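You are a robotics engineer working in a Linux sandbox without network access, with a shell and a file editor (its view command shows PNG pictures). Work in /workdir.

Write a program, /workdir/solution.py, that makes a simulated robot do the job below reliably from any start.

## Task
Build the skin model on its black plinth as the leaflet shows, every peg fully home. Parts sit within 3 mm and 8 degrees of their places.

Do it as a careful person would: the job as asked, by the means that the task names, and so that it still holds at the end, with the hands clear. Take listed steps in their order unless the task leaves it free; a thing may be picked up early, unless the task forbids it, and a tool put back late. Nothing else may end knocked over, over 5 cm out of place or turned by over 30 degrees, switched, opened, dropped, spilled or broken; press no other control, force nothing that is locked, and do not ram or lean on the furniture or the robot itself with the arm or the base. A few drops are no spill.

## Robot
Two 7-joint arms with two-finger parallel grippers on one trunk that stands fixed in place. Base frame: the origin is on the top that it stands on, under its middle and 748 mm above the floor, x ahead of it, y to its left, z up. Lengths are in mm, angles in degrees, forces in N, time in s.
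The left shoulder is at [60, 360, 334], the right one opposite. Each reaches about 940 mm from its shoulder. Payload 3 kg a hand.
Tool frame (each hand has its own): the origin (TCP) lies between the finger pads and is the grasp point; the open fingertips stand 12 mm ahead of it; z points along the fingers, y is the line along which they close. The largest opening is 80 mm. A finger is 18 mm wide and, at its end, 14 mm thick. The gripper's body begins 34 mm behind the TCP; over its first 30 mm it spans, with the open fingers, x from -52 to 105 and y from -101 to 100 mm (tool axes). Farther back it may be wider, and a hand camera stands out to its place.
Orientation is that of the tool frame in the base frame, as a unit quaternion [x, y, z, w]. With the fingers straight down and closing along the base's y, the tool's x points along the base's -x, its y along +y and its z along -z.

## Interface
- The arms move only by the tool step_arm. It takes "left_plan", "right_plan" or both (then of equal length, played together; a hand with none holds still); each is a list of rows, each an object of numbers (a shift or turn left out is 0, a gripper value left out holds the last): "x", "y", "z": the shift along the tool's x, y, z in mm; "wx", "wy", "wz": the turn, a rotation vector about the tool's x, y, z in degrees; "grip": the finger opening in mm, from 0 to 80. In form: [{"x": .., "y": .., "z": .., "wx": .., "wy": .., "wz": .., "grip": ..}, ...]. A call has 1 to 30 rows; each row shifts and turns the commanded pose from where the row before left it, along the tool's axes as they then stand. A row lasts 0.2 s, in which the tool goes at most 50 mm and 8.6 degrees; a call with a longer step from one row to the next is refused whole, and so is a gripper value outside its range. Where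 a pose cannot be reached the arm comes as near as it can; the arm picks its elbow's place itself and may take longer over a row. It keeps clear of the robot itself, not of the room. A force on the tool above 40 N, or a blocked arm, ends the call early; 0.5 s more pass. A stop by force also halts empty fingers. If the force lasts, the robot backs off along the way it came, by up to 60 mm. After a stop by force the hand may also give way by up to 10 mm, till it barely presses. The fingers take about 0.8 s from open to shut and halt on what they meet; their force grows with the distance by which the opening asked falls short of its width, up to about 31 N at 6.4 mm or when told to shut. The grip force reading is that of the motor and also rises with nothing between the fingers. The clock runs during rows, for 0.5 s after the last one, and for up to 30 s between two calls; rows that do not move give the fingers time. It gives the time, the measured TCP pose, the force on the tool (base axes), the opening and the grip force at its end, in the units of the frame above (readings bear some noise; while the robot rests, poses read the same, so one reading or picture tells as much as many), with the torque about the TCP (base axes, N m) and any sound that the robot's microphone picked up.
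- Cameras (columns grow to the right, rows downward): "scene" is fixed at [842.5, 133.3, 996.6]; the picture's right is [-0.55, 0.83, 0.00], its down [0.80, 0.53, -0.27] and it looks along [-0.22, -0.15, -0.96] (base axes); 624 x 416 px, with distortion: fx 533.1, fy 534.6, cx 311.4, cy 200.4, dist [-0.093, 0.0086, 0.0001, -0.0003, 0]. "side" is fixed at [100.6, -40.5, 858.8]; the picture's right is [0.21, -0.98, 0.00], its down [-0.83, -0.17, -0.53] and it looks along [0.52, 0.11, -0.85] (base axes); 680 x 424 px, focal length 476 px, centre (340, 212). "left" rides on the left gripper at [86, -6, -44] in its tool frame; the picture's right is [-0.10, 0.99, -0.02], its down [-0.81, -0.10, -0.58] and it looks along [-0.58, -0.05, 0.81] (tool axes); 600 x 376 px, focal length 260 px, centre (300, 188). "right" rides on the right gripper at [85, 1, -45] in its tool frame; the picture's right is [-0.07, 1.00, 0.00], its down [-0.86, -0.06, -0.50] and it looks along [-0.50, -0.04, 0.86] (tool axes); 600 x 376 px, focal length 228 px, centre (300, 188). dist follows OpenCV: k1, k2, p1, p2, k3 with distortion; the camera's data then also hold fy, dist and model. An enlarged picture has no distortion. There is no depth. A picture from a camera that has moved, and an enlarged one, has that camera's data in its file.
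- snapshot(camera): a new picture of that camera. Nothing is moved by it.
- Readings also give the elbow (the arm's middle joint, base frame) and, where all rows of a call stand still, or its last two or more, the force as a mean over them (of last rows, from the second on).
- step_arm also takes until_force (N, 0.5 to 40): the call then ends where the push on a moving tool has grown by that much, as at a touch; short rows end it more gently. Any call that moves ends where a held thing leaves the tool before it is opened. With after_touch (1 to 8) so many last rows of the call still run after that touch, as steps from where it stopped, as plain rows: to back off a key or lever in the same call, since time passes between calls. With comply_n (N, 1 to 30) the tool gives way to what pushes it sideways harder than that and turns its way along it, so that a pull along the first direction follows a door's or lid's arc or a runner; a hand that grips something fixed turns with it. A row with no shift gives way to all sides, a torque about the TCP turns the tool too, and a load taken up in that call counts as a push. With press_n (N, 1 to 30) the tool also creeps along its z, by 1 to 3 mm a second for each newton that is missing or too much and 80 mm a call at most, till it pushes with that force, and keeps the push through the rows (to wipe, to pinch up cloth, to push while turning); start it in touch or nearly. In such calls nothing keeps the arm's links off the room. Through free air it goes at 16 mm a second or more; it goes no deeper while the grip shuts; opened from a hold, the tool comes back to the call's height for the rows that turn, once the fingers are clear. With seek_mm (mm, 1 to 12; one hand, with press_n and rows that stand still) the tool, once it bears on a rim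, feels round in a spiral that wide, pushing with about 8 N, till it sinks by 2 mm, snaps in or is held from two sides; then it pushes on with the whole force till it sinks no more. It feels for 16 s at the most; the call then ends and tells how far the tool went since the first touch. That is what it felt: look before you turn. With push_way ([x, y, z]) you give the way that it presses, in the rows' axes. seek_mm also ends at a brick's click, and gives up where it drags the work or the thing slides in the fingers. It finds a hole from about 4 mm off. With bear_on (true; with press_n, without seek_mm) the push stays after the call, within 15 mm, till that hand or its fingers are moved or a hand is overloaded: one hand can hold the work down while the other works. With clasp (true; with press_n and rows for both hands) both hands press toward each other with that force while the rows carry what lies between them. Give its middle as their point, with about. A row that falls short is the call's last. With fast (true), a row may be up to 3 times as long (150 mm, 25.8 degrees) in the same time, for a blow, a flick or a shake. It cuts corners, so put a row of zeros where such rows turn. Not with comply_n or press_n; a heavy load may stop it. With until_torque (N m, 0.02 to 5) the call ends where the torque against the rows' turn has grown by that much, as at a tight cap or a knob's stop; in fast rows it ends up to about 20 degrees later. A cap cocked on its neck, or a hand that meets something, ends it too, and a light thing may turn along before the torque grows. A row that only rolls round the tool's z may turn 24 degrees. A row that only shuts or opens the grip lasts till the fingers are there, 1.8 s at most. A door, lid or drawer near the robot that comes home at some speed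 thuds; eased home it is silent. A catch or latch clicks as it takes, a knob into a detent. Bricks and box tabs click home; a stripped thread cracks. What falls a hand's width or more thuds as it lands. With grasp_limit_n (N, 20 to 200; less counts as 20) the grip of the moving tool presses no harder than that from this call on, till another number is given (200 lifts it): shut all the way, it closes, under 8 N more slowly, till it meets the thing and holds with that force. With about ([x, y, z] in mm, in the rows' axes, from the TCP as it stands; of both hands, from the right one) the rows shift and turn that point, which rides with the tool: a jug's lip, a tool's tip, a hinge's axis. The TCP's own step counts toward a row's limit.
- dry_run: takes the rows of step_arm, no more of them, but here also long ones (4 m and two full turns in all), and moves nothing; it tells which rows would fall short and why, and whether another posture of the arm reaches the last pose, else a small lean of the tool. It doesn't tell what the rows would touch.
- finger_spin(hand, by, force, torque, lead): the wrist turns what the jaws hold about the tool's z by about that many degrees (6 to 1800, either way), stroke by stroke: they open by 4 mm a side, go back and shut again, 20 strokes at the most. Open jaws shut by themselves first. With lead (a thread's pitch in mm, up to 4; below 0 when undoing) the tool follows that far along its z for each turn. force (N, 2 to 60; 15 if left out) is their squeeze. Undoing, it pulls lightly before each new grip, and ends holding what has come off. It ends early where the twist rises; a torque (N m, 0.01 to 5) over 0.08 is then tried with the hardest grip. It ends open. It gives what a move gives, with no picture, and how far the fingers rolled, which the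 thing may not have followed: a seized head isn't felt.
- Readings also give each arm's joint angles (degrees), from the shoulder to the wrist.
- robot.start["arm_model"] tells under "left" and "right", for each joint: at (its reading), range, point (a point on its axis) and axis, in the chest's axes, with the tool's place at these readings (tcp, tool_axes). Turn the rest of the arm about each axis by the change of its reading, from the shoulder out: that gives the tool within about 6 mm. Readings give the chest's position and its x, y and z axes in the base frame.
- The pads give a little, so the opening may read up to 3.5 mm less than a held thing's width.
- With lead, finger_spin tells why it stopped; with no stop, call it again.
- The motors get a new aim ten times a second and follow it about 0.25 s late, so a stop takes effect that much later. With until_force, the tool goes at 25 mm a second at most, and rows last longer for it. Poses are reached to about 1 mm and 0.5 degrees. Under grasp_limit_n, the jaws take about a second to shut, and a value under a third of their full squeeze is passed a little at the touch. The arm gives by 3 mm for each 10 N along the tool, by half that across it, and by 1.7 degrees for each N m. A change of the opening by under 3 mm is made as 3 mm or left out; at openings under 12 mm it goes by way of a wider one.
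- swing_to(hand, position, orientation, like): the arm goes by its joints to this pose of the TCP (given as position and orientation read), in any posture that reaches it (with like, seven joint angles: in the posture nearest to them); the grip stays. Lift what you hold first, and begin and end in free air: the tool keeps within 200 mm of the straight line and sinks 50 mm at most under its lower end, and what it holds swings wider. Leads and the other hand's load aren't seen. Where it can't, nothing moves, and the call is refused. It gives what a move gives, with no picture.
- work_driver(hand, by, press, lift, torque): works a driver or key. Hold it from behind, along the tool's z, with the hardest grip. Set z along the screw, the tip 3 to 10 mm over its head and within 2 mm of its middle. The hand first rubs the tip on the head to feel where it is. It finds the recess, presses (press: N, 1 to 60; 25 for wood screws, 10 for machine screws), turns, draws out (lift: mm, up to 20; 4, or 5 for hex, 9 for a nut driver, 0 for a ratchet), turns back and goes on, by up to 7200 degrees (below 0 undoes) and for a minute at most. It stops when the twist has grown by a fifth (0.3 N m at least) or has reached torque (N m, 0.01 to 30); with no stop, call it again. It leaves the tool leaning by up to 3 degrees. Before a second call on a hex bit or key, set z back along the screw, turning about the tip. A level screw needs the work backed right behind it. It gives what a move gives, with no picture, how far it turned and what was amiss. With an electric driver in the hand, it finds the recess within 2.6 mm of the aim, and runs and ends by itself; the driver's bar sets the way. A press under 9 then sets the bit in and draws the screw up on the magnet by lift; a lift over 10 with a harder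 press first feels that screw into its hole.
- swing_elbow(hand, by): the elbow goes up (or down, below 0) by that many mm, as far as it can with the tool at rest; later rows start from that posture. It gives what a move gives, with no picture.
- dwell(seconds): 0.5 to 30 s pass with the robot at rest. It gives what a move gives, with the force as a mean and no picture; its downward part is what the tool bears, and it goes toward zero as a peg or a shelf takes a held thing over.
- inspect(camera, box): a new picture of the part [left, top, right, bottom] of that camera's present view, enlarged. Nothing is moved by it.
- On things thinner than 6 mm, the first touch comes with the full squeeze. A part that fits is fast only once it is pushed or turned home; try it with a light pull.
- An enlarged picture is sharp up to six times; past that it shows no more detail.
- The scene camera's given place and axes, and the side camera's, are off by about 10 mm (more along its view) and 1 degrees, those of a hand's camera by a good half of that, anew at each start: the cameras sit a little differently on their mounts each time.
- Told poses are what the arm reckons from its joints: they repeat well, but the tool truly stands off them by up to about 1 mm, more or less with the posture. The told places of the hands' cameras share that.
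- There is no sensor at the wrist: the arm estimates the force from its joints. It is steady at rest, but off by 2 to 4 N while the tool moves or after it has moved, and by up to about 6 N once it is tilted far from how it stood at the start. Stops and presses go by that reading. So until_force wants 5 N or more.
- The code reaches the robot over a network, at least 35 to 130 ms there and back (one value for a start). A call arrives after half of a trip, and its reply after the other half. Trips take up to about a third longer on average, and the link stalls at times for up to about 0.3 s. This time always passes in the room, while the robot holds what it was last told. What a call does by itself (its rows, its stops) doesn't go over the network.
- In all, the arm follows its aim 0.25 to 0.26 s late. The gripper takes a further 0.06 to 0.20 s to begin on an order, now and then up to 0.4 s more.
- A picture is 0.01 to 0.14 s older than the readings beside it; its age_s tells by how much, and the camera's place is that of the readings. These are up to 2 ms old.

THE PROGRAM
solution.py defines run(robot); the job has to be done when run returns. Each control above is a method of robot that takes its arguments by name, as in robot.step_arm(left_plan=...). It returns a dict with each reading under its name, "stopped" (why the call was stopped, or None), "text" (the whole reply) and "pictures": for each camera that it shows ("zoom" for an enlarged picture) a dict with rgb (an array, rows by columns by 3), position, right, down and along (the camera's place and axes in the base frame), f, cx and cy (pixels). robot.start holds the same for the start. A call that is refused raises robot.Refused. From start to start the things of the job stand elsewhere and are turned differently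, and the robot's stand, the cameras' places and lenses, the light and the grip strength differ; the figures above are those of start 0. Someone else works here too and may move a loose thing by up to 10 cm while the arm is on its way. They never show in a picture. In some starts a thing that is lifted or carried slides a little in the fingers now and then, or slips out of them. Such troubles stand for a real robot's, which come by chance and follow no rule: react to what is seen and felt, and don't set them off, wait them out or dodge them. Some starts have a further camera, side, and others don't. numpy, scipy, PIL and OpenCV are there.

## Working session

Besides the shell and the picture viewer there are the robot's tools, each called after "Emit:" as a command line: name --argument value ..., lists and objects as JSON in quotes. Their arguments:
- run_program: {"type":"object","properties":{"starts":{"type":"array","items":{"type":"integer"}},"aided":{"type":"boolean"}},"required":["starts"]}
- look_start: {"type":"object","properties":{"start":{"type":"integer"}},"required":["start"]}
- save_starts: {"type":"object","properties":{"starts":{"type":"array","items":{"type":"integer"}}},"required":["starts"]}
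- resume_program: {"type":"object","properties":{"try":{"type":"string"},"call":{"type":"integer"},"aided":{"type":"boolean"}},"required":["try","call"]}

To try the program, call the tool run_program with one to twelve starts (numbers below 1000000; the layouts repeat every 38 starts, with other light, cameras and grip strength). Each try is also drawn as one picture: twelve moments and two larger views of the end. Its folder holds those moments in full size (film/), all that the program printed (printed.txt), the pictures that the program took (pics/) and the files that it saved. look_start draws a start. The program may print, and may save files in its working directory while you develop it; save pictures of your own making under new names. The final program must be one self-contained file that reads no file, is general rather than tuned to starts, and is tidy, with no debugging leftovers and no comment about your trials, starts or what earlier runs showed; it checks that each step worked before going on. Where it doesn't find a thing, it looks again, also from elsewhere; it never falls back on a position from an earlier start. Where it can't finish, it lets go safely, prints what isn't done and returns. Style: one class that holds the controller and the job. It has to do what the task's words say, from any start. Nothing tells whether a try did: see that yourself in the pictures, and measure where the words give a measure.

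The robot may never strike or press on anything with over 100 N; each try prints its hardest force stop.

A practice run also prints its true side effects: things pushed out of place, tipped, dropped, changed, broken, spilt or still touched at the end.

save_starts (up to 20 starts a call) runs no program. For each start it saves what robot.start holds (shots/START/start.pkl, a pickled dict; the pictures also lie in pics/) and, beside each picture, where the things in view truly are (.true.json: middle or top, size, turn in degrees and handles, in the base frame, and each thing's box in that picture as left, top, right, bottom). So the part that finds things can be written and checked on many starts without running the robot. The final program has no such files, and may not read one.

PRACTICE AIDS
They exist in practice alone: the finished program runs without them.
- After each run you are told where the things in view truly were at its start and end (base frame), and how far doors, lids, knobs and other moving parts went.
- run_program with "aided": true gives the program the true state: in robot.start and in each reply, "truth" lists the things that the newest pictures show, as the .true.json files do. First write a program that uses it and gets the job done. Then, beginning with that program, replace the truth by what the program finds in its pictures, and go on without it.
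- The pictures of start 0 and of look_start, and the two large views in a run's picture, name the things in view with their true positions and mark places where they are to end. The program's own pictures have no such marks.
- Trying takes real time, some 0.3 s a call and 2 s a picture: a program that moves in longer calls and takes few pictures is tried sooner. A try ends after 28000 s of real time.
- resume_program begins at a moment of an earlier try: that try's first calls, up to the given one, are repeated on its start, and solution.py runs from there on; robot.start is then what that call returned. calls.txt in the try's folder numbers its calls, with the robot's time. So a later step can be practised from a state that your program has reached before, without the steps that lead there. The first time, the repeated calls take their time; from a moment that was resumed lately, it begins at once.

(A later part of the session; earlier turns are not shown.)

View /workdir/runs/017_start16/film.png

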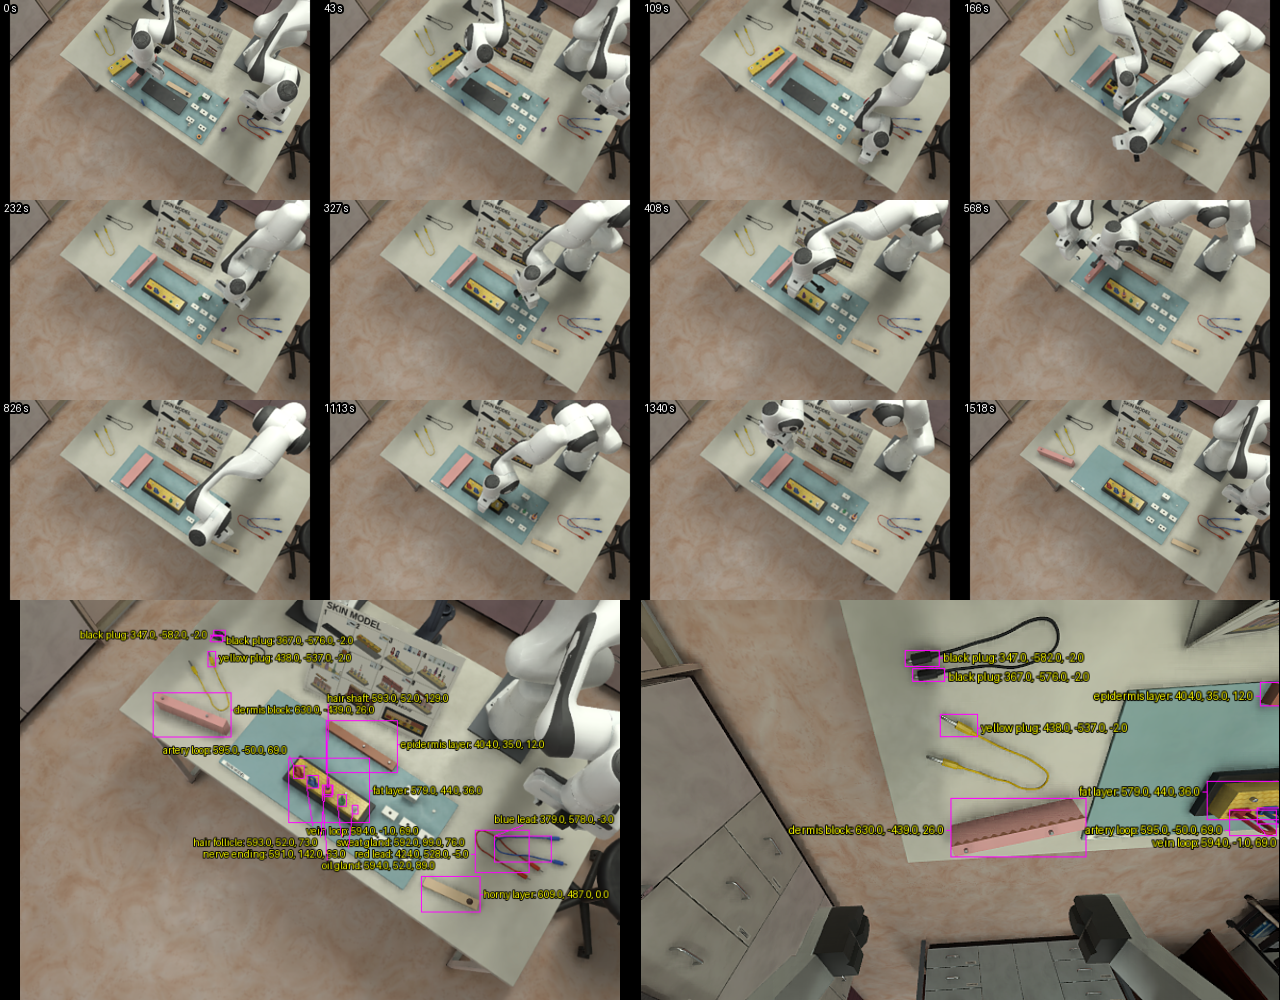

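```bash
cd /workdir && ls && wc -l src/*.py && cat src/10_geometry.py src/20_arm.py src/30_pictures.py src/35_parts.py
```

```text
__pycache__
a.py
ba.py
bench.py
bshow.py
build.sh
col.py
core.py
d.sh
debug.py
dev.py
ed.py
mkb.py
mont.py
offline.py
par.sh
pics
rect.py
runs
shots
show.py
solution.py
src
start0
t.py
t2.py
t3.py
t4.py
tr.py
v
w
   236 src/10_geometry.py
    96 src/20_arm.py
   243 src/30_pictures.py
    45 src/35_parts.py
    93 src/40_class.py
   324 src/50_seeing.py
   140 src/60_moving.py
   278 src/70_planning.py
   317 src/80_job.py
  1772 total
"""Builds the skin model on its plinth, in the order that the leaflet gives.

The hand cameras are calibrated on the board.  Every part is found by its colour and outline and
located by fitting its shape to the edges in several pictures.  One hand sets each part while the
other watches.  Lengths are in mm, angles in degrees, poses are 4 x 4 matrices in the base frame.
"""
import contextlib
import itertools
from types import SimpleNamespace as Record

import cv2
import numpy as np
from numpy.linalg import inv as inverse
from scipy import ndimage
from scipy.spatial import ConvexHull
from scipy.spatial.transform import Rotation


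# ---------------------------------------------------------------- poses

def frame(position=(0, 0, 0), rotation=np.eye(3)):
    pose = np.eye(4)
    pose[:3, :3], pose[:3, 3] = rotation, position
    return pose


def turn(axis, degrees):
    axis = np.eye(3)['xyz'.index(axis)] if isinstance(axis, str) else axis
    return frame(rotation=cv2.Rodrigues(axis * np.radians(degrees))[0])


def apply(pose, points):
    return np.asarray(points, float) @ pose[:3, :3].T + pose[:3, 3]


def raised(pose, height):
    return frame((0, 0, height)) @ pose


def unit(vectors):
    return vectors / np.maximum(np.linalg.norm(vectors, axis=-1, keepdims=True), 1e-9)


def rotation_between(a, b):
    """The rotation vector (base axes, radians) that turns pose a into pose b."""
    return Rotation.from_matrix(b[..., :3, :3] @ np.swapaxes(a[..., :3, :3], -1, -2)).as_rotvec()


def separation(a, b):
    """Distance and angle between two poses."""
    return np.linalg.norm(a[:3, 3] - b[:3, 3]), np.degrees(np.linalg.norm(rotation_between(a, b)))


def nudged(pose, step, pivot):
    """The pose shifted by step[:3] and turned about the pivot by the rotation vector step[3:]."""
    rotation = cv2.Rodrigues(np.array(step[3:], float))[0]
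    return frame(pivot + step[:3] - rotation @ pivot, rotation) @ pose


def squared(pose, middle, up=(0, 0, 1)):
    """The pose turned about the point `middle` of its own until one of its axes lies along `up`."""
    local = up @ pose[:3, :3]
    axis = np.eye(3)[abs(local).argmax()] * np.sign(local)
    return pose @ frame(middle, Rotation.align_vectors([local], [axis])[0].as_matrix()) @ frame(-middle)


def fingers_down(yaw, pitch=0):
    return turn('z', yaw) @ turn('y', 180 + pitch)


def between(a, b, pace, long_way=False):
    """Poses after a, up to b, at most `pace` mm and 7 degrees apart.  They turn about the vertical
    either way round, and lean over by the shortest way."""
    x, y, z, w = Rotation.from_rotvec(rotation_between(a, b)).as_quat()
    yaw = np.degrees(2 * np.arctan2(z, w))
    yaw -= np.copysign(360, yaw) * long_way
    shift, lean = b[:3, 3] - a[:3, 3], rotation_between(a, turn('z', -yaw) @ b)
    count = int(max(np.linalg.norm(shift) / pace, np.hypot(yaw, np.degrees(np.linalg.norm(lean))) / 7)) + 1
    return [frame(a[:3, 3] + shift * t, (turn('z', yaw * t) @ turn(lean, np.degrees(t)) @ a)[:3, :3])
            for t in np.arange(1, count + 1) / count]


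# ---------------------------------------------------------------- shapes

def box(x, y, z):
    return np.array(list(itertools.product(x, y, z)), float)


def slab(length, width, height, x=0, y=0):
    return box((x - length / 2, x + length / 2), (y - width / 2, y + width / 2), (0, height))


def circle(x, y, z, radius, count=20):
    angle = np.arange(count) * 2 * np.pi / count
    return np.c_[x + radius * np.cos(angle), y + radius * np.sin(angle), np.full(count, z)]


def lathe(*profile, x=0, y=0):
    """A convex solid of revolution, from (height, radius) pairs."""
    return np.vstack([circle(x, y, z, radius) for z, radius in profile])


def stud(x, y, z):
    return lathe((z - 1, 3.9), (z + 6.3, 3.9), (z + 8, 2.7), x=x, y=y)


def peg(x=0):
    return lathe((0, 2.7), (1.6, 3.85), (13, 3.85), x=x)


def vessel_loop():
    rings = [apply(frame((0, 0, 57.2)) @ turn('y', -a), circle(10, 0, 0, 3.5)) for a in range(0, 181, 30)]
    bar = [lathe((12, 0.6), (12.45, 1.35), (13.2, 1.8), (16.8, 1.8), (17.55, 1.35), (18, 0.6), x=x, y=y)
           for x in (-14.2, 14.2) for y in (-4.2, 4.2)]
    return ([peg(-10), peg(10), np.vstack(bar)] + [lathe((17, 3.5), (57.2, 3.5), x=x) for x in (-10, 10)]
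            + [np.vstack(pair) for pair in zip(rings, rings[1:])])


def depth_outside(shape, points):
    """How far the points (in the shape's own frame) lie outside it, at the least."""
    heights = points @ shape.planes[:, :3].T + shape.planes[:, 3]
    return np.maximum.reduceat(heights, shape.starts, axis=-1).min(-1)


def solid(pieces, spacing, holes=()):
    """A shape made of convex pieces.  Each row of `edges` is a point on an edge, the edge's
    direction and the normals of the two faces that meet there; hole mouths count as edges."""
    planes, edges = [], []
    for corners in pieces:
        hull = ConvexHull(corners)
        planes.append(np.unique(hull.equations.round(5), axis=0))
        for i, neighbours in enumerate(hull.neighbors):
            for k, j in enumerate(neighbours):
                left, right = hull.equations[i, :3], hull.equations[j, :3]
                if j > i and left @ right < 0.9999:
                    a, b = corners[np.delete(hull.simplices[i], k)]
                    count = max(1, round(np.linalg.norm(b - a) / spacing))
                    points = a + np.outer((np.arange(count) + 0.5) / count, b - a)
                    edges.append(np.c_[points, np.tile(np.r_[unit(b - a), left, right], (count, 1))])
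    for hole in holes:
        rim, up = circle(*hole), np.array([0, 0, 1 if hole[2] else -1])
        edges.append(np.c_[rim, unit(np.cross(up, rim - hole[:3])), np.tile(up, (len(rim), 2))])
    edges, corners = np.vstack(edges).reshape(-1, 4, 3), np.vstack(pieces)
    low, high = corners.min(0), corners.max(0)
    shape = Record(edges=edges, planes=np.vstack(planes), low=low, high=high, size=high - low,
                   starts=np.cumsum([0] + [len(p) for p in planes[:-1]]), middle=(low + high) / 2,
                   radius=np.linalg.norm(high - low) / 2, corners=corners[ConvexHull(corners).vertices])
    points, _, left, right = edges.transpose(1, 0, 2)
    seam = np.minimum(*(depth_outside(shape, points + side * (left - right)) for side in (0.3, -0.3))) < -0.1
    shape.edges, skin = edges[~seam], np.vstack([corners, points])
    shape.skin = skin[np.unique((skin / 3).round(), axis=0, return_index=True)[1]]
    cloud = np.random.default_rng(0).uniform(low - 7, high + 7, (12000, 3))
    depth = depth_outside(shape, cloud)
    shape.inner, shape.halo = cloud[abs(depth + 3.2) < 2][:90], cloud[abs(depth - 5.5) < 1.5][:90]
    return shape


def scaled(shape, scale):
    copy = Record(**{key: value * scale for key, value in vars(shape).items()})
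    copy.starts, copy.planes = shape.starts, shape.planes * [1, 1, 1, scale]
    copy.edges = shape.edges * [[scale], [1], [1], [1]]
    return copy


def height_range(bodies):
    """The lowest and the highest point of a list of (shape, pose)."""
    heights = np.concatenate([apply(pose, shape.corners)[:, 2] for shape, pose in bodies])
    return heights.min(), heights.max()


def clearance(these, those, enough=30):
    """The least distance between two lists of (shape, pose); it is not followed beyond `enough`."""
    def balls(bodies):
        return np.reshape([[*apply(pose, shape.middle), shape.radius] for shape, pose in bodies], (-1, 4))

    least, a, b = enough, balls(these)[:, None], balls(those)
    gaps = np.linalg.norm((a - b)[..., :3], axis=2) - (a + b)[..., 3]
    for i, j in np.argwhere(gaps < enough):
        for (shape, pose), (other, place) in (these[i], those[j]), (those[j], these[i]):
            points = apply(inverse(pose) @ place, other.skin)
            points = points[(abs(points - shape.middle) < shape.size / 2 + max(least, 0)).all(1)]
            if len(points):
                least = min(least, depth_outside(shape, points).min())
    return least


def crossing(shape, points, rays, margin):
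    """How far along the rays from the points each piece of the shape, grown by the margin, begins and ends."""
    slopes = rays @ shape.planes[:, :3].T + 1e-12
    hits = (margin - shape.planes[:, 3] - points @ shape.planes[:, :3].T) / slopes
    return (np.maximum.reduceat(np.where(slopes < 0, hits, 0), shape.starts, axis=1),
            np.minimum.reduceat(np.where(slopes > 0, hits, np.inf), shape.starts, axis=1))


def screened(shape, pose, points, eye, margin):
    """Which of the points the shape, grown by the margin, hides from the eye."""
    hidden = np.zeros(len(points), bool)
    points, eye = apply(inverse(pose), points), apply(inverse(pose), eye)
    rays, lengths = unit(eye - points), np.linalg.norm(eye - points, axis=1) - 30
    sides = (np.array([shape.low - 2 - margin, shape.high + 2 + margin])[:, None] - points) / (rays + 1e-12)
    near = np.maximum(sides.min(0).max(1), 0) < np.minimum(sides.max(0).min(1), lengths)
    if near.any():
        enter, leave = crossing(shape, points[near], rays[near], margin)
        hidden[near] = (enter < np.minimum(leave, lengths[near, None])).any(1)
    return hidden


# The kit at its nominal size.  x runs along the model, its front is at -y, z is up from each foot.
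HOLDERS = [(180, 10, 14), (240, 10, 14), (300, 10, 14), (200, -70, 14), (280, -70, 14), (200, 90, 36)]
NERVE_OUTLINE = np.array([(17, 3), (23, 3), (29.5, 3), (32, 4.7), (35.5, 6.5), (39.5, 7.8), (43.5, 8.3), (48, 7.9),
                          (53, 6.3), (56.5, 4.3), (59, 1.5)])
SHAPES = {
    'board': solid([slab(660, 300, -8)], 12),
    'holders': solid([slab(44, 26, z, x, y) for x, y, z in HOLDERS] + [lathe((0, 5), (6, 5), (7, 4), x=280, y=90)], 5,
                     [(x, 10, 14, 4.3) for x in (180, 240, 300)] + [(200, 90, 36, 3.2)]
                     + [(x, -70, 14, 4.3) for x in (190, 210, 270, 290)]),
    'plinth': solid([slab(270, 90, 18), stud(-85, 12, 18), stud(60, 12, 18)], 6),
    'fat': solid([slab(240, 58, 28), stud(-90, 15, 28), stud(50, 15, 28)], 4,
                 [(x, -14, 28, 4.2) for x in (-105, -85, -55, -35, 8, 55, 98)] + [(x, 12, 0, 4.2) for x in (-85, 60)]),
    'dermis': solid([slab(240, 28, 60), stud(-60, 0, 60), stud(95, 0, 60)], 4, [(x, 0, 0, 4.2) for x in (-90, 50)]),
    'epidermis': solid([slab(240, 28, 16), stud(-100, 0, 16), stud(-10, 0, 16)], 4,
                       [(x, 0, 0, 4.2) for x in (-60, 95)]),
    'horny': solid([slab(160, 28, 12), lathe((11, 9), (14.5, 9), (16.3, 5.5), (17, 1), x=55)], 4,
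                   [(x, 0, 0, 4.2) for x in (-60, 30)]),
    'vein': solid(vessel_loop(), 2),
    'nerve': solid([peg(), lathe((12, 7), (15, 7)), lathe((14, 3), (31, 3)), lathe(*NERVE_OUTLINE[2:])], 2),
    'sweat': solid([peg(), lathe((12, 7), (15, 7)), lathe((14, 3), (83.8, 3)),
                    lathe((16, 5.5), (20, 8.3), (25, 10), (29, 10.2), (34, 9), (38, 7.3), (40, 5))], 2),
    'follicle': solid([peg(), lathe((12, 6), (17, 10), (20, 10.9), (24, 11.4), (35, 8.4)), lathe((34, 8.4), (48, 8.3)),
                       lathe((47, 6), (77, 6), (78, 5.2))], 2, [(0, 0, 78, 3.9)]),
    'oil': solid([lathe((0, 11.7), (1, 12.5), (13, 12.5), (14, 11.7))], 2, [(0, 0, 14, 6.4)]),
    'hair': solid([lathe((0, 1.5), (1.5, 2.5), (80, 2.5), (95, 1.2))], 2),
}
SHAPES['artery'] = SHAPES['vein']
LEAFLET = solid([np.vstack([box((-195, 0), (-220, 220), (0,)), box((-195, -150), (-220, 220), (266,))])], 8)
TABLE = solid([slab(3000, 3000, -60)], 3000)


# ---------------------------------------------------------------- the robot's build

HANDS = ('left', 'right')
OTHER = {'left': 'right', 'right': 'left'}
SIDE = {'left': 1, 'right': -1}

# In the tool frame: body, box on its back, camera and its stalk, flange, last link and its button.
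PALM = solid([np.vstack([box((-20, 20), (-103, 103), (-34,)), box((-24, 24), (-103, 103), (-110,)),
                         box((-32, 32), (-25, 25), (-94, -110))]),
              box((-53, -20), (-18, 18), (-43, -82)),
              np.array([(x, y, z) for x, z in ((68, -58), (97, -41), (116, -68), (88, -90)) for y in (-22, 22)]),
              np.vstack([box((25,), (-12, 12), (-84, -102)), box((85,), (-12, 12), (-62, -82))]),
              circle(0, 0, 0, 47, 10).repeat(2, 0) + [(0, 0, -108), (0, 0, -175)] * 10,
              box((-30, 30), (-100, 100), (-110, -155))], 15)
FINGER = solid([np.vstack([box((-9, 9), (0, 14.5), (-7, 9)), box((-6.5, 6.5), (0, 14.5), (12,))]),
                np.vstack([box((-9, 9), (7, 15.5), (-4,)), box((-10.5, 10.5), (11, 26.5), (-21, -34))])], 6)
FOREARM, WRIST = slice(-10, None), slice(-7, None)      # stretches of what limb() gives
KNUCKLE = solid([np.vstack([circle(0, 0, z, radius, 8) for z, radius in ((-66, 30), (-28, 70), (28, 70), (66, 30))])], 25)
HUB = scaled(KNUCKLE, 0.64)


def gripper(tool, gap):
    """The gripper as (shape, pose) pairs."""
    return [(PALM, tool)] + [(FINGER, tool @ turn('z', a) @ frame((0, gap / 2, 0))) for a in (0, 180)]


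def read_arm(model, chest):
    axes = unit(np.array(model['axis'], float) @ chest[:3, :3].T)
    cross = np.array([np.cross(np.eye(3), axis) for axis in axes])
    limits = np.array(model['range'], float)
    return Record(at=np.array(model['at'], float), axes=axes, points=apply(chest, model['point']), cross=cross,
                  low=limits[:, 0], high=limits[:, 1],
                  tool=chest @ frame(model['tcp'], Rotation.from_matrix(np.array(model['tool_axes']).T).as_matrix()))


def forward(arm, joints):
    """For rows of joint angles: the tool's poses, and each joint's axis and a point on it."""
    angles = np.radians(np.atleast_2d(joints) - arm.at)[:, :, None, None]
    links = np.tile(np.eye(4), (len(angles), 7, 1, 1))
    links[..., :3, :3] += np.sin(angles) * arm.cross + (1 - np.cos(angles)) * (arm.cross @ arm.cross)
    links[..., :3, 3] = arm.points - np.einsum('njab,jb->nja', links[..., :3, :3], arm.points)
    for j in range(1, 7):
        links[:, j] = links[:, j - 1] @ links[:, j]
    return (links[:, 6] @ arm.tool, np.einsum('njab,jb->nja', links[..., :3, :3], arm.axes),
            np.einsum('njab,jb->nja', links[..., :3, :3], arm.points) + links[..., :3, 3])


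def reach(arm, poses, joints, rounds=40, ease=0.25):
    """Joint angles for the poses, searched from the given ones, and how many degrees they keep
    from the limits (-1 where the pose isn't reached).  `ease` draws the elbow up."""
    poses, joints = np.array(poses), np.array(joints, float)
    for step in range(rounds + 1):
< truncated lines 334-408 >
...ture: `tones` for finding edges, `hsv` for telling colours."""
    rgb = view.rgb.astype(np.float32)
    soft = cv2.GaussianBlur(rgb, (0, 0), 0.7)
    red, green, blue = soft.transpose(2, 0, 1)
    view.tones = np.dstack([rgb.mean(2) + 25, 1.5 * (red - green), 1.2 * (blue - green)])
    view.hsv = cv2.cvtColor(soft / white.astype(np.float32), cv2.COLOR_RGB2HSV)
    view.hsv[..., 0] = (view.hsv[..., 0] + 50) % 360 - 50
    view.masks = {}


def grain(view):
    """For each pixel, the direction across the edge there as a vector at twice its angle, up to 1 long."""
    if 'grain' not in view.masks:
        size = view.f / 250
        tones = cv2.GaussianBlur(view.tones, (0, 0), 0.7 * size)
        down, right = np.array(np.gradient(tones, axis=(0, 1))) / tones[..., :1] * np.float32(size)
        doubled = np.dstack([(right ** 2 - down ** 2).sum(2), 2 * (right * down).sum(2)])
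        slope = np.linalg.norm(doubled, axis=2) ** 0.5
        crest = slope - cv2.morphologyEx(slope, cv2.MORPH_OPEN, np.ones((2 * int(1.5 * size) + 1,) * 2, np.uint8))
        view.masks['grain'] = unit(doubled) * np.clip(3 * (crest - 0.7 * np.median(slope)) / (slope + 0.02), 0, 1)[..., None]
    return view.masks['grain']


def colour_mask(view, name):
    """How well each pixel has the thing's colour, from 0 to 255."""
    if name not in view.masks:
        mask = 255
        for channel, (low, high), soft in zip(view.hsv.transpose(2, 0, 1), COLOURS[name], (8, 0.08, 0.14)):
            mask = mask * np.clip(np.minimum(channel - low, high - channel) / soft + 0.5, 0, 1)
        brightness, width = view.hsv[..., 2], 2 * int(view.f / 32) + 1
        if name == 'hair':          # a thin streak that is darker than both its sides
            beside = cv2.morphologyEx(brightness, cv2.MORPH_CLOSE, np.ones((width, width), np.uint8))
            mask = mask * np.clip((0.85 - brightness / (beside + 1e-3)) / 0.15, 0, 1)
        if name == 'nerve':         # as pale as the table, but never far from an edge
            edges = np.linalg.norm(cv2.GaussianBlur(grain(view), (0, 0), width / 16), axis=2) > 0.3
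            mask = mask * cv2.dilate(np.uint8(edges), np.ones((width, width), np.uint8))
        view.masks[name] = mask.astype(np.uint8)
    return view.masks[name]


def project(view, points):
    """Pixels of the points, their depths, and which of them lie in the picture."""
    local = apply(inverse(view.pose), points)
    depth = np.maximum(local[..., 2], 1)
    pixels = view.f * local[..., :2] / depth[..., None] + view.centre
    return pixels, depth, (depth > 20) & (pixels > 3).all(-1) & (pixels < view.size - 4).all(-1)


def sample(image, pixels):
    flat = pixels.reshape(len(pixels), -1, 2).astype(np.float32)
    values = cv2.remap(image, flat, None, cv2.INTER_LINEAR, borderMode=cv2.BORDER_REPLICATE)
    return values.reshape(pixels.shape[:-1] + image.shape[2:]).astype(np.float32)


def in_sight(view, points, screens):
    seen = project(view, points)[2]
    for shape, pose in view.screens + screens:
        if seen.any():
            seen[seen] = ~screened(shape, pose, points[seen], view.pose[:3, 3], 2 if shape is PALM or shape is FINGER else -0.7)
    return seen


def visible_edges(view, shape, pose, screens):
    """Points on the shape's edges that show in the view, the edges' directions (with the shape on
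    their one and same side) and which of them lie on its silhouette."""
    points, directions, left, right = shape.edges.transpose(1, 0, 2)
    rays = unit(apply(inverse(pose), view.pose[:3, 3]) - points)
    facing = np.array([(left * rays).sum(1), (right * rays).sum(1)])
    bend = (left * right).sum(1)
    rim = facing[0] * facing[1] < 0
    across = np.cross(rays, directions)
    keep = (rim | (facing.min(0) > 0.08) & ((bend < 0.8) | (bend > 0.9999))) & (np.linalg.norm(across, axis=1) > 0.2)
    directions = directions * np.where((across * (left + right)).sum(1) < 0, -1, 1)[:, None]
    points, directions, rim = apply(pose, points[keep]), directions[keep] @ pose[:3, :3].T, rim[keep]
    seen = in_sight(view, points, screens)
    seen[seen] = ~screened(shape, pose, points[seen], view.pose[:3, 3], -0.06)
    return points[seen], directions[seen], rim[seen]


def match_edges(view, name, shape, pose, screens, span):
    """Seeks the picture's edges up to `span` mm beside the shape's.  Gives the edge points, the
    directions across them, the size of a pixel there, how far that way the likeliest edge lies and its
    strength, and as a `profile` in steps of `stride` how likely an edge is at each distance."""
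    points, directions, rim = visible_edges(view, shape, pose, screens)
    if len(points) < 4:
        return None
    across = unit(np.cross(view.pose[:3, 3] - points, directions))
    pixels = project(view, points)[0]
    along = unit(project(view, points + 0.1 * directions)[0] - pixels)
    shift = (project(view, points + 0.1 * across)[0] - pixels) * 10
    shift -= along * (shift * along).sum(1, keepdims=True)
    pixel = 1 / np.linalg.norm(shift, axis=1)
    count = int(np.clip(np.median(span / pixel) / 0.7, 4, PROFILE))
    stride, steps = np.maximum(span, 2.2 * pixel) / count, np.arange(-count - 3, count + 4)
    lines = pixels[:, None] + (stride[:, None] * steps)[..., None] * shift[:, None]
    tones = sample(view.tones, lines[:, :, None] + along[:, None, None] * [[-1.2], [0], [1.2]]).mean(2)
    slope = np.linalg.norm(tones[:, 3:-1] - tones[:, 1:-3], axis=2)
    before, peak, after = slope[:, :-2], slope[:, 1:-1], slope[:, 2:]
    strength = np.clip(np.log(50 * peak / tones[:, 3:-3, 0] + 1e-6) / 2.5, 0, 1.5) * (peak >= before) * (peak > after)
    colour = sample(colour_mask(view, name), lines) / 255 if name in COLOURS else np.zeros(lines.shape[:2])
    colour_ends = np.clip(colour[:, :-6] + colour[:, 1:-5] - colour[:, 5:-1] - colour[:, 6:], -0.3, 1.5)
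    merit = strength * (0.6 + colour_ends * rim[:, None])
    best = np.arange(len(points)), (merit * np.exp(-0.9 * (steps[3:-3] / count) ** 2)).argmax(1)
    fraction = np.clip(0.5 * (after - before)[best] / np.maximum((2 * peak - before - after)[best], 1e-6), -0.5, 0.5)
    return Record(points=points, across=across, rim=rim, pixel=pixel, offset=(best[1] - count + fraction) * stride,
                  strength=np.minimum(strength[best] * 2, 1), stride=stride,
                  profile=np.pad(np.sqrt(merit), ((0, 0), (PROFILE - count + 1,) * 2)))


def effect(match, axes):
    """How far each matched edge moves across itself for a shift along, or a turn about, the axes."""
    return np.c_[match.across @ axes[:3, :3], np.cross(match.points - axes[:3, 3], match.across) @ axes[:3, :3]]


def outline_match(views, profile, places, axis):
    """How well the views show a turned shape's outline, given as (height, radius) pairs, at each place."""
    total, count = np.zeros(len(places)), np.full(len(places), 1.5)
    height, radius = np.float32(profile[1:] + profile[:-1]).T / 2
    rise, swell = np.float32(profile[1:] - profile[:-1]).T
    for view in views:
        pixels, _, seen = project(view, places)
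        seen[seen] = gripper_mask(view)[tuple(pixels[seen, ::-1].astype(int).T)]
        for chunk in np.array_split(np.flatnonzero(seen), seen.sum() // 20000 + 1) if seen.any() else ():
            side = np.cross(axis, unit(places[chunk] - view.pose[:3, 3]))
            centre, up, out = (np.complex64(project(view, places[chunk] + way)[0] @ [[1], [1j]]) for way in (0, axis, unit(side)))
            flanks = []
            for way in (out - centre, centre - out):
                spots, run = centre + height * (up - centre) + radius * way, rise * (up - centre) + swell * way
                edges = sample(grain(view), np.dstack([spots.real, spots.imag])).view(np.complex64)[..., 0]
                flanks.append(-(edges * np.exp(-2j * np.angle(run))).real)
            weight = np.linalg.norm(side, axis=1)
            total[chunk] += weight * (np.minimum(*flanks) + sum(flanks)).mean(1) / 3
            count[chunk] += weight
    return total / count


def gripper_mask(view):
    """1 where the view is free of both grippers."""
    if 'free' not in view.masks:
        grid = np.stack(np.meshgrid(*(np.arange(2, n, 4) for n in view.size)), -1)
        rays = unit(np.dstack([(grid - view.centre) / view.f, np.ones(grid.shape[:2])])).reshape(-1, 3)
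        hidden = sum(screened(shape, pose, apply(view.pose, 330 * rays), view.pose[:3, 3], 3) for shape, pose in view.screens)
        view.masks['free'] = cv2.resize(np.uint8(hidden == 0).reshape(grid.shape[:2]), tuple(view.size))
    return view.masks['free']


# The space over the table in which things are sought, as a grid indexed by z, y, x.
CELL, GRID_ORIGIN, GRID_SIZE = 2.5, np.array([200, -680, -20]), (256, 544)


def grid_points(cells, height):
    return np.c_[np.asarray(cells)[:, ::-1] * CELL + GRID_ORIGIN[:2], np.full(len(cells), height)]


def look_up(grid, points):
    """The values of a grid over the table at these points."""
    x, y = np.moveaxis(np.clip((points - GRID_ORIGIN)[..., :2] / CELL + 0.5, 0, np.subtract(GRID_SIZE, 1)).astype(int), -1, 0)
    return grid[y, x]


def skyline(bodies, margin):
    """For each cell, the height of the (shape, pose) pairs there, all grown by the margin."""
    heights = np.full(GRID_SIZE[::-1], -99.0)
    spots = grid_points(np.argwhere(heights), -99)
    for shape, pose in bodies:
        near = np.flatnonzero(np.hypot(*(spots - apply(pose, shape.middle)).T[:2]) < shape.radius + 2 * margin)
        enter, leave = crossing(shape, apply(inverse(pose), spots[near]), pose[2, :3], margin)
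        heights.flat[near] = np.maximum(heights.flat[near], np.where(enter < leave, leave, 0).max(1) - 99)
    return heights


def grid_to_pixels(view, height):
    camera = np.array([[view.f, 0, view.centre[0]], [0, view.f, view.centre[1]], [0, 0, 1]]) @ inverse(view.pose)[:3]
    return camera @ [[CELL, 0, GRID_ORIGIN[0]], [0, CELL, GRID_ORIGIN[1]], [0, 0, height], [0, 0, 1]]


def agreement(views, name, heights, table=None):
    """For each cell at these heights, the share of the views that show the colour there.  Where
    the floor has that colour too, the views count only as far as the given table reaches."""
    votes = np.zeros((len(heights), GRID_SIZE[1], GRID_SIZE[0], 2), np.uint16)
    for view in views:
        layers = np.dstack([colour_mask(view, name) * gripper_mask(view), 255 * gripper_mask(view)])
        rows = np.arange(view.size[1])
        layers[view.pose[2, 2] + view.pose[2, 1] * (rows - view.centre[1]) / view.f > -0.3] = 0
        if table is not None:
            floor = cv2.warpPerspective(np.uint8(table), grid_to_pixels(view, 0), tuple(view.size)) == 0
            coloured, all_floor = layers[floor].sum(0)
            layers[floor] *= coloured < 0.12 * all_floor
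        for level, height in zip(votes, heights):
            level += cv2.warpPerspective(layers, grid_to_pixels(view, height), GRID_SIZE, flags=cv2.INTER_LINEAR | cv2.WARP_INVERSE_MAP)
    return votes[..., 0] / np.maximum(votes[..., 1], np.float32(600))


def triangulated_features(views):
    """Places of the printed details that show in two views."""
    finder, places = cv2.SIFT_create(900, contrastThreshold=0.025), [np.zeros((0, 3))]
    features = []
    for view in views:
        spots, looks = finder.detectAndCompute(cv2.cvtColor(view.rgb, cv2.COLOR_RGB2GRAY), None)
        if len(spots) > 2:
            pixels = np.array([spot.pt for spot in spots])
            rays = np.c_[(pixels - view.centre) / view.f, np.ones(len(spots))] @ view.pose[:3, :3].T
            features.append((view.pose[:3, 3], unit(rays), looks))
    for (eye_a, rays_a, looks_a), (eye_b, rays_b, looks_b) in itertools.combinations(features, 2):
        pairs = [m for m, n in cv2.BFMatcher().knnMatch(looks_a, looks_b, k=2) if m.distance < 0.75 * n.distance]
        a, b = rays_a[[m.queryIdx for m in pairs]], rays_b[[m.trainIdx for m in pairs]]
        normal, base = np.cross(a, b), eye_b - eye_a
        good = (np.linalg.norm(normal, axis=1) > 0.15) & (np.abs(unit(normal) @ base) < 1.5)
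        distance = (np.cross(base, b[good]) * normal[good]).sum(1) / (normal[good] ** 2).sum(1)
        places.append(eye_a + a[good] * distance[:, None])
    return np.vstack(places)


# ---------------------------------------------------------------- what the leaflet shows

# Each part has a seat on its host, into which it sinks by `entry`.  `twins` are the turns that leave
# it the same, `flips` those that nearly do, `rests` the ways it can lie and `spares` the holders that
# take it.  A hold is the fingers' turn about the part, their place along and up it, and its width there.
UPRIGHT = np.eye(4)


def layer(title, host, seat, height, width, hold, by_stud=()):
    return Record(title=title, host=host, seat=seat, entry=8, height=height, round=False, twins=[UPRIGHT],
                  flips=[UPRIGHT] + [turn(axis, 180) for axis in 'xyz'], rests=[UPRIGHT, turn('x', 90)], spares=[],
                  holds=[(roll, x, hold, width) for x in (0, -18, 18, -36, 36, -50, 50) for roll in (0, 180)] + list(by_stud))


def vessel(title, x):
    return Record(title=title, host='fat', seat=(x, -14, 16), entry=12, height=71, round=False,
                  twins=[UPRIGHT, turn('z', 180)], flips=[UPRIGHT, turn('x', 180)], spares=HOLDERS[3:5],
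                  rests=[UPRIGHT, turn('x', 93), turn('y', 93)], holds=[(0, 0, 64, 7), (90, 0, 54, 27)])


def spindle(title, host, seat, entry, height, hold, width, spares, flips=()):
    return Record(title=title, host=host, seat=seat, entry=entry, height=height, round=True,
                  twins=[turn('z', angle) for angle in range(0, 360, 15)], flips=[UPRIGHT, *flips],
                  rests=[UPRIGHT, turn('x', 92)], spares=spares, holds=[(0, 0, hold, width)])


PARTS = {
    'fat': layer('fat layer', 'plinth', (0, 0, 18), 28, 58, 21),
    'vein': vessel('vein loop', -45),
    'artery': vessel('artery loop', -95),
    'nerve': spindle('nerve ending', 'fat', (98, -14, 16), 12, 59, 45, 16.5, HOLDERS[:3]),
    'sweat': spindle('sweat gland', 'fat', (55, -14, 16), 12, 84, 72, 6, HOLDERS[:3]),
    'follicle': spindle('hair follicle', 'fat', (8, -14, 16), 12, 78, 68, 12, HOLDERS[:3], [turn('x', 180)]),
    'oil': spindle('oil gland', 'follicle', (0, 0, 48), 30, 14, 15, 25, []),
    'hair': spindle('hair shaft', 'follicle', (0, 0, 48), 30, 95, 72, 5, HOLDERS[5:],
                    [frame((0, 0, z)) @ turn('x', angle) for z in range(-30, 31, 10) for angle in (0, 180)]),
    'dermis': layer('dermis block', 'fat', (0, 15, 28), 60, 28, 58),
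    'epidermis': layer('epidermis layer', 'dermis', (0, 0, 60), 16, 28, 16,
                       [(roll, -10, 29.5, 7.8) for roll in range(0, 360, 15)]),
    'horny': layer('horny layer', 'epidermis', (-40, 0, 16), 12, 28, 14.5),
}
LAYERS = ('fat', 'dermis', 'epidermis', 'horny')
SEARCH_ORDER = ('dermis', 'fat', 'epidermis', 'horny', 'vein', 'artery', 'sweat', 'follicle', 'oil', 'hair', 'nerve')
```

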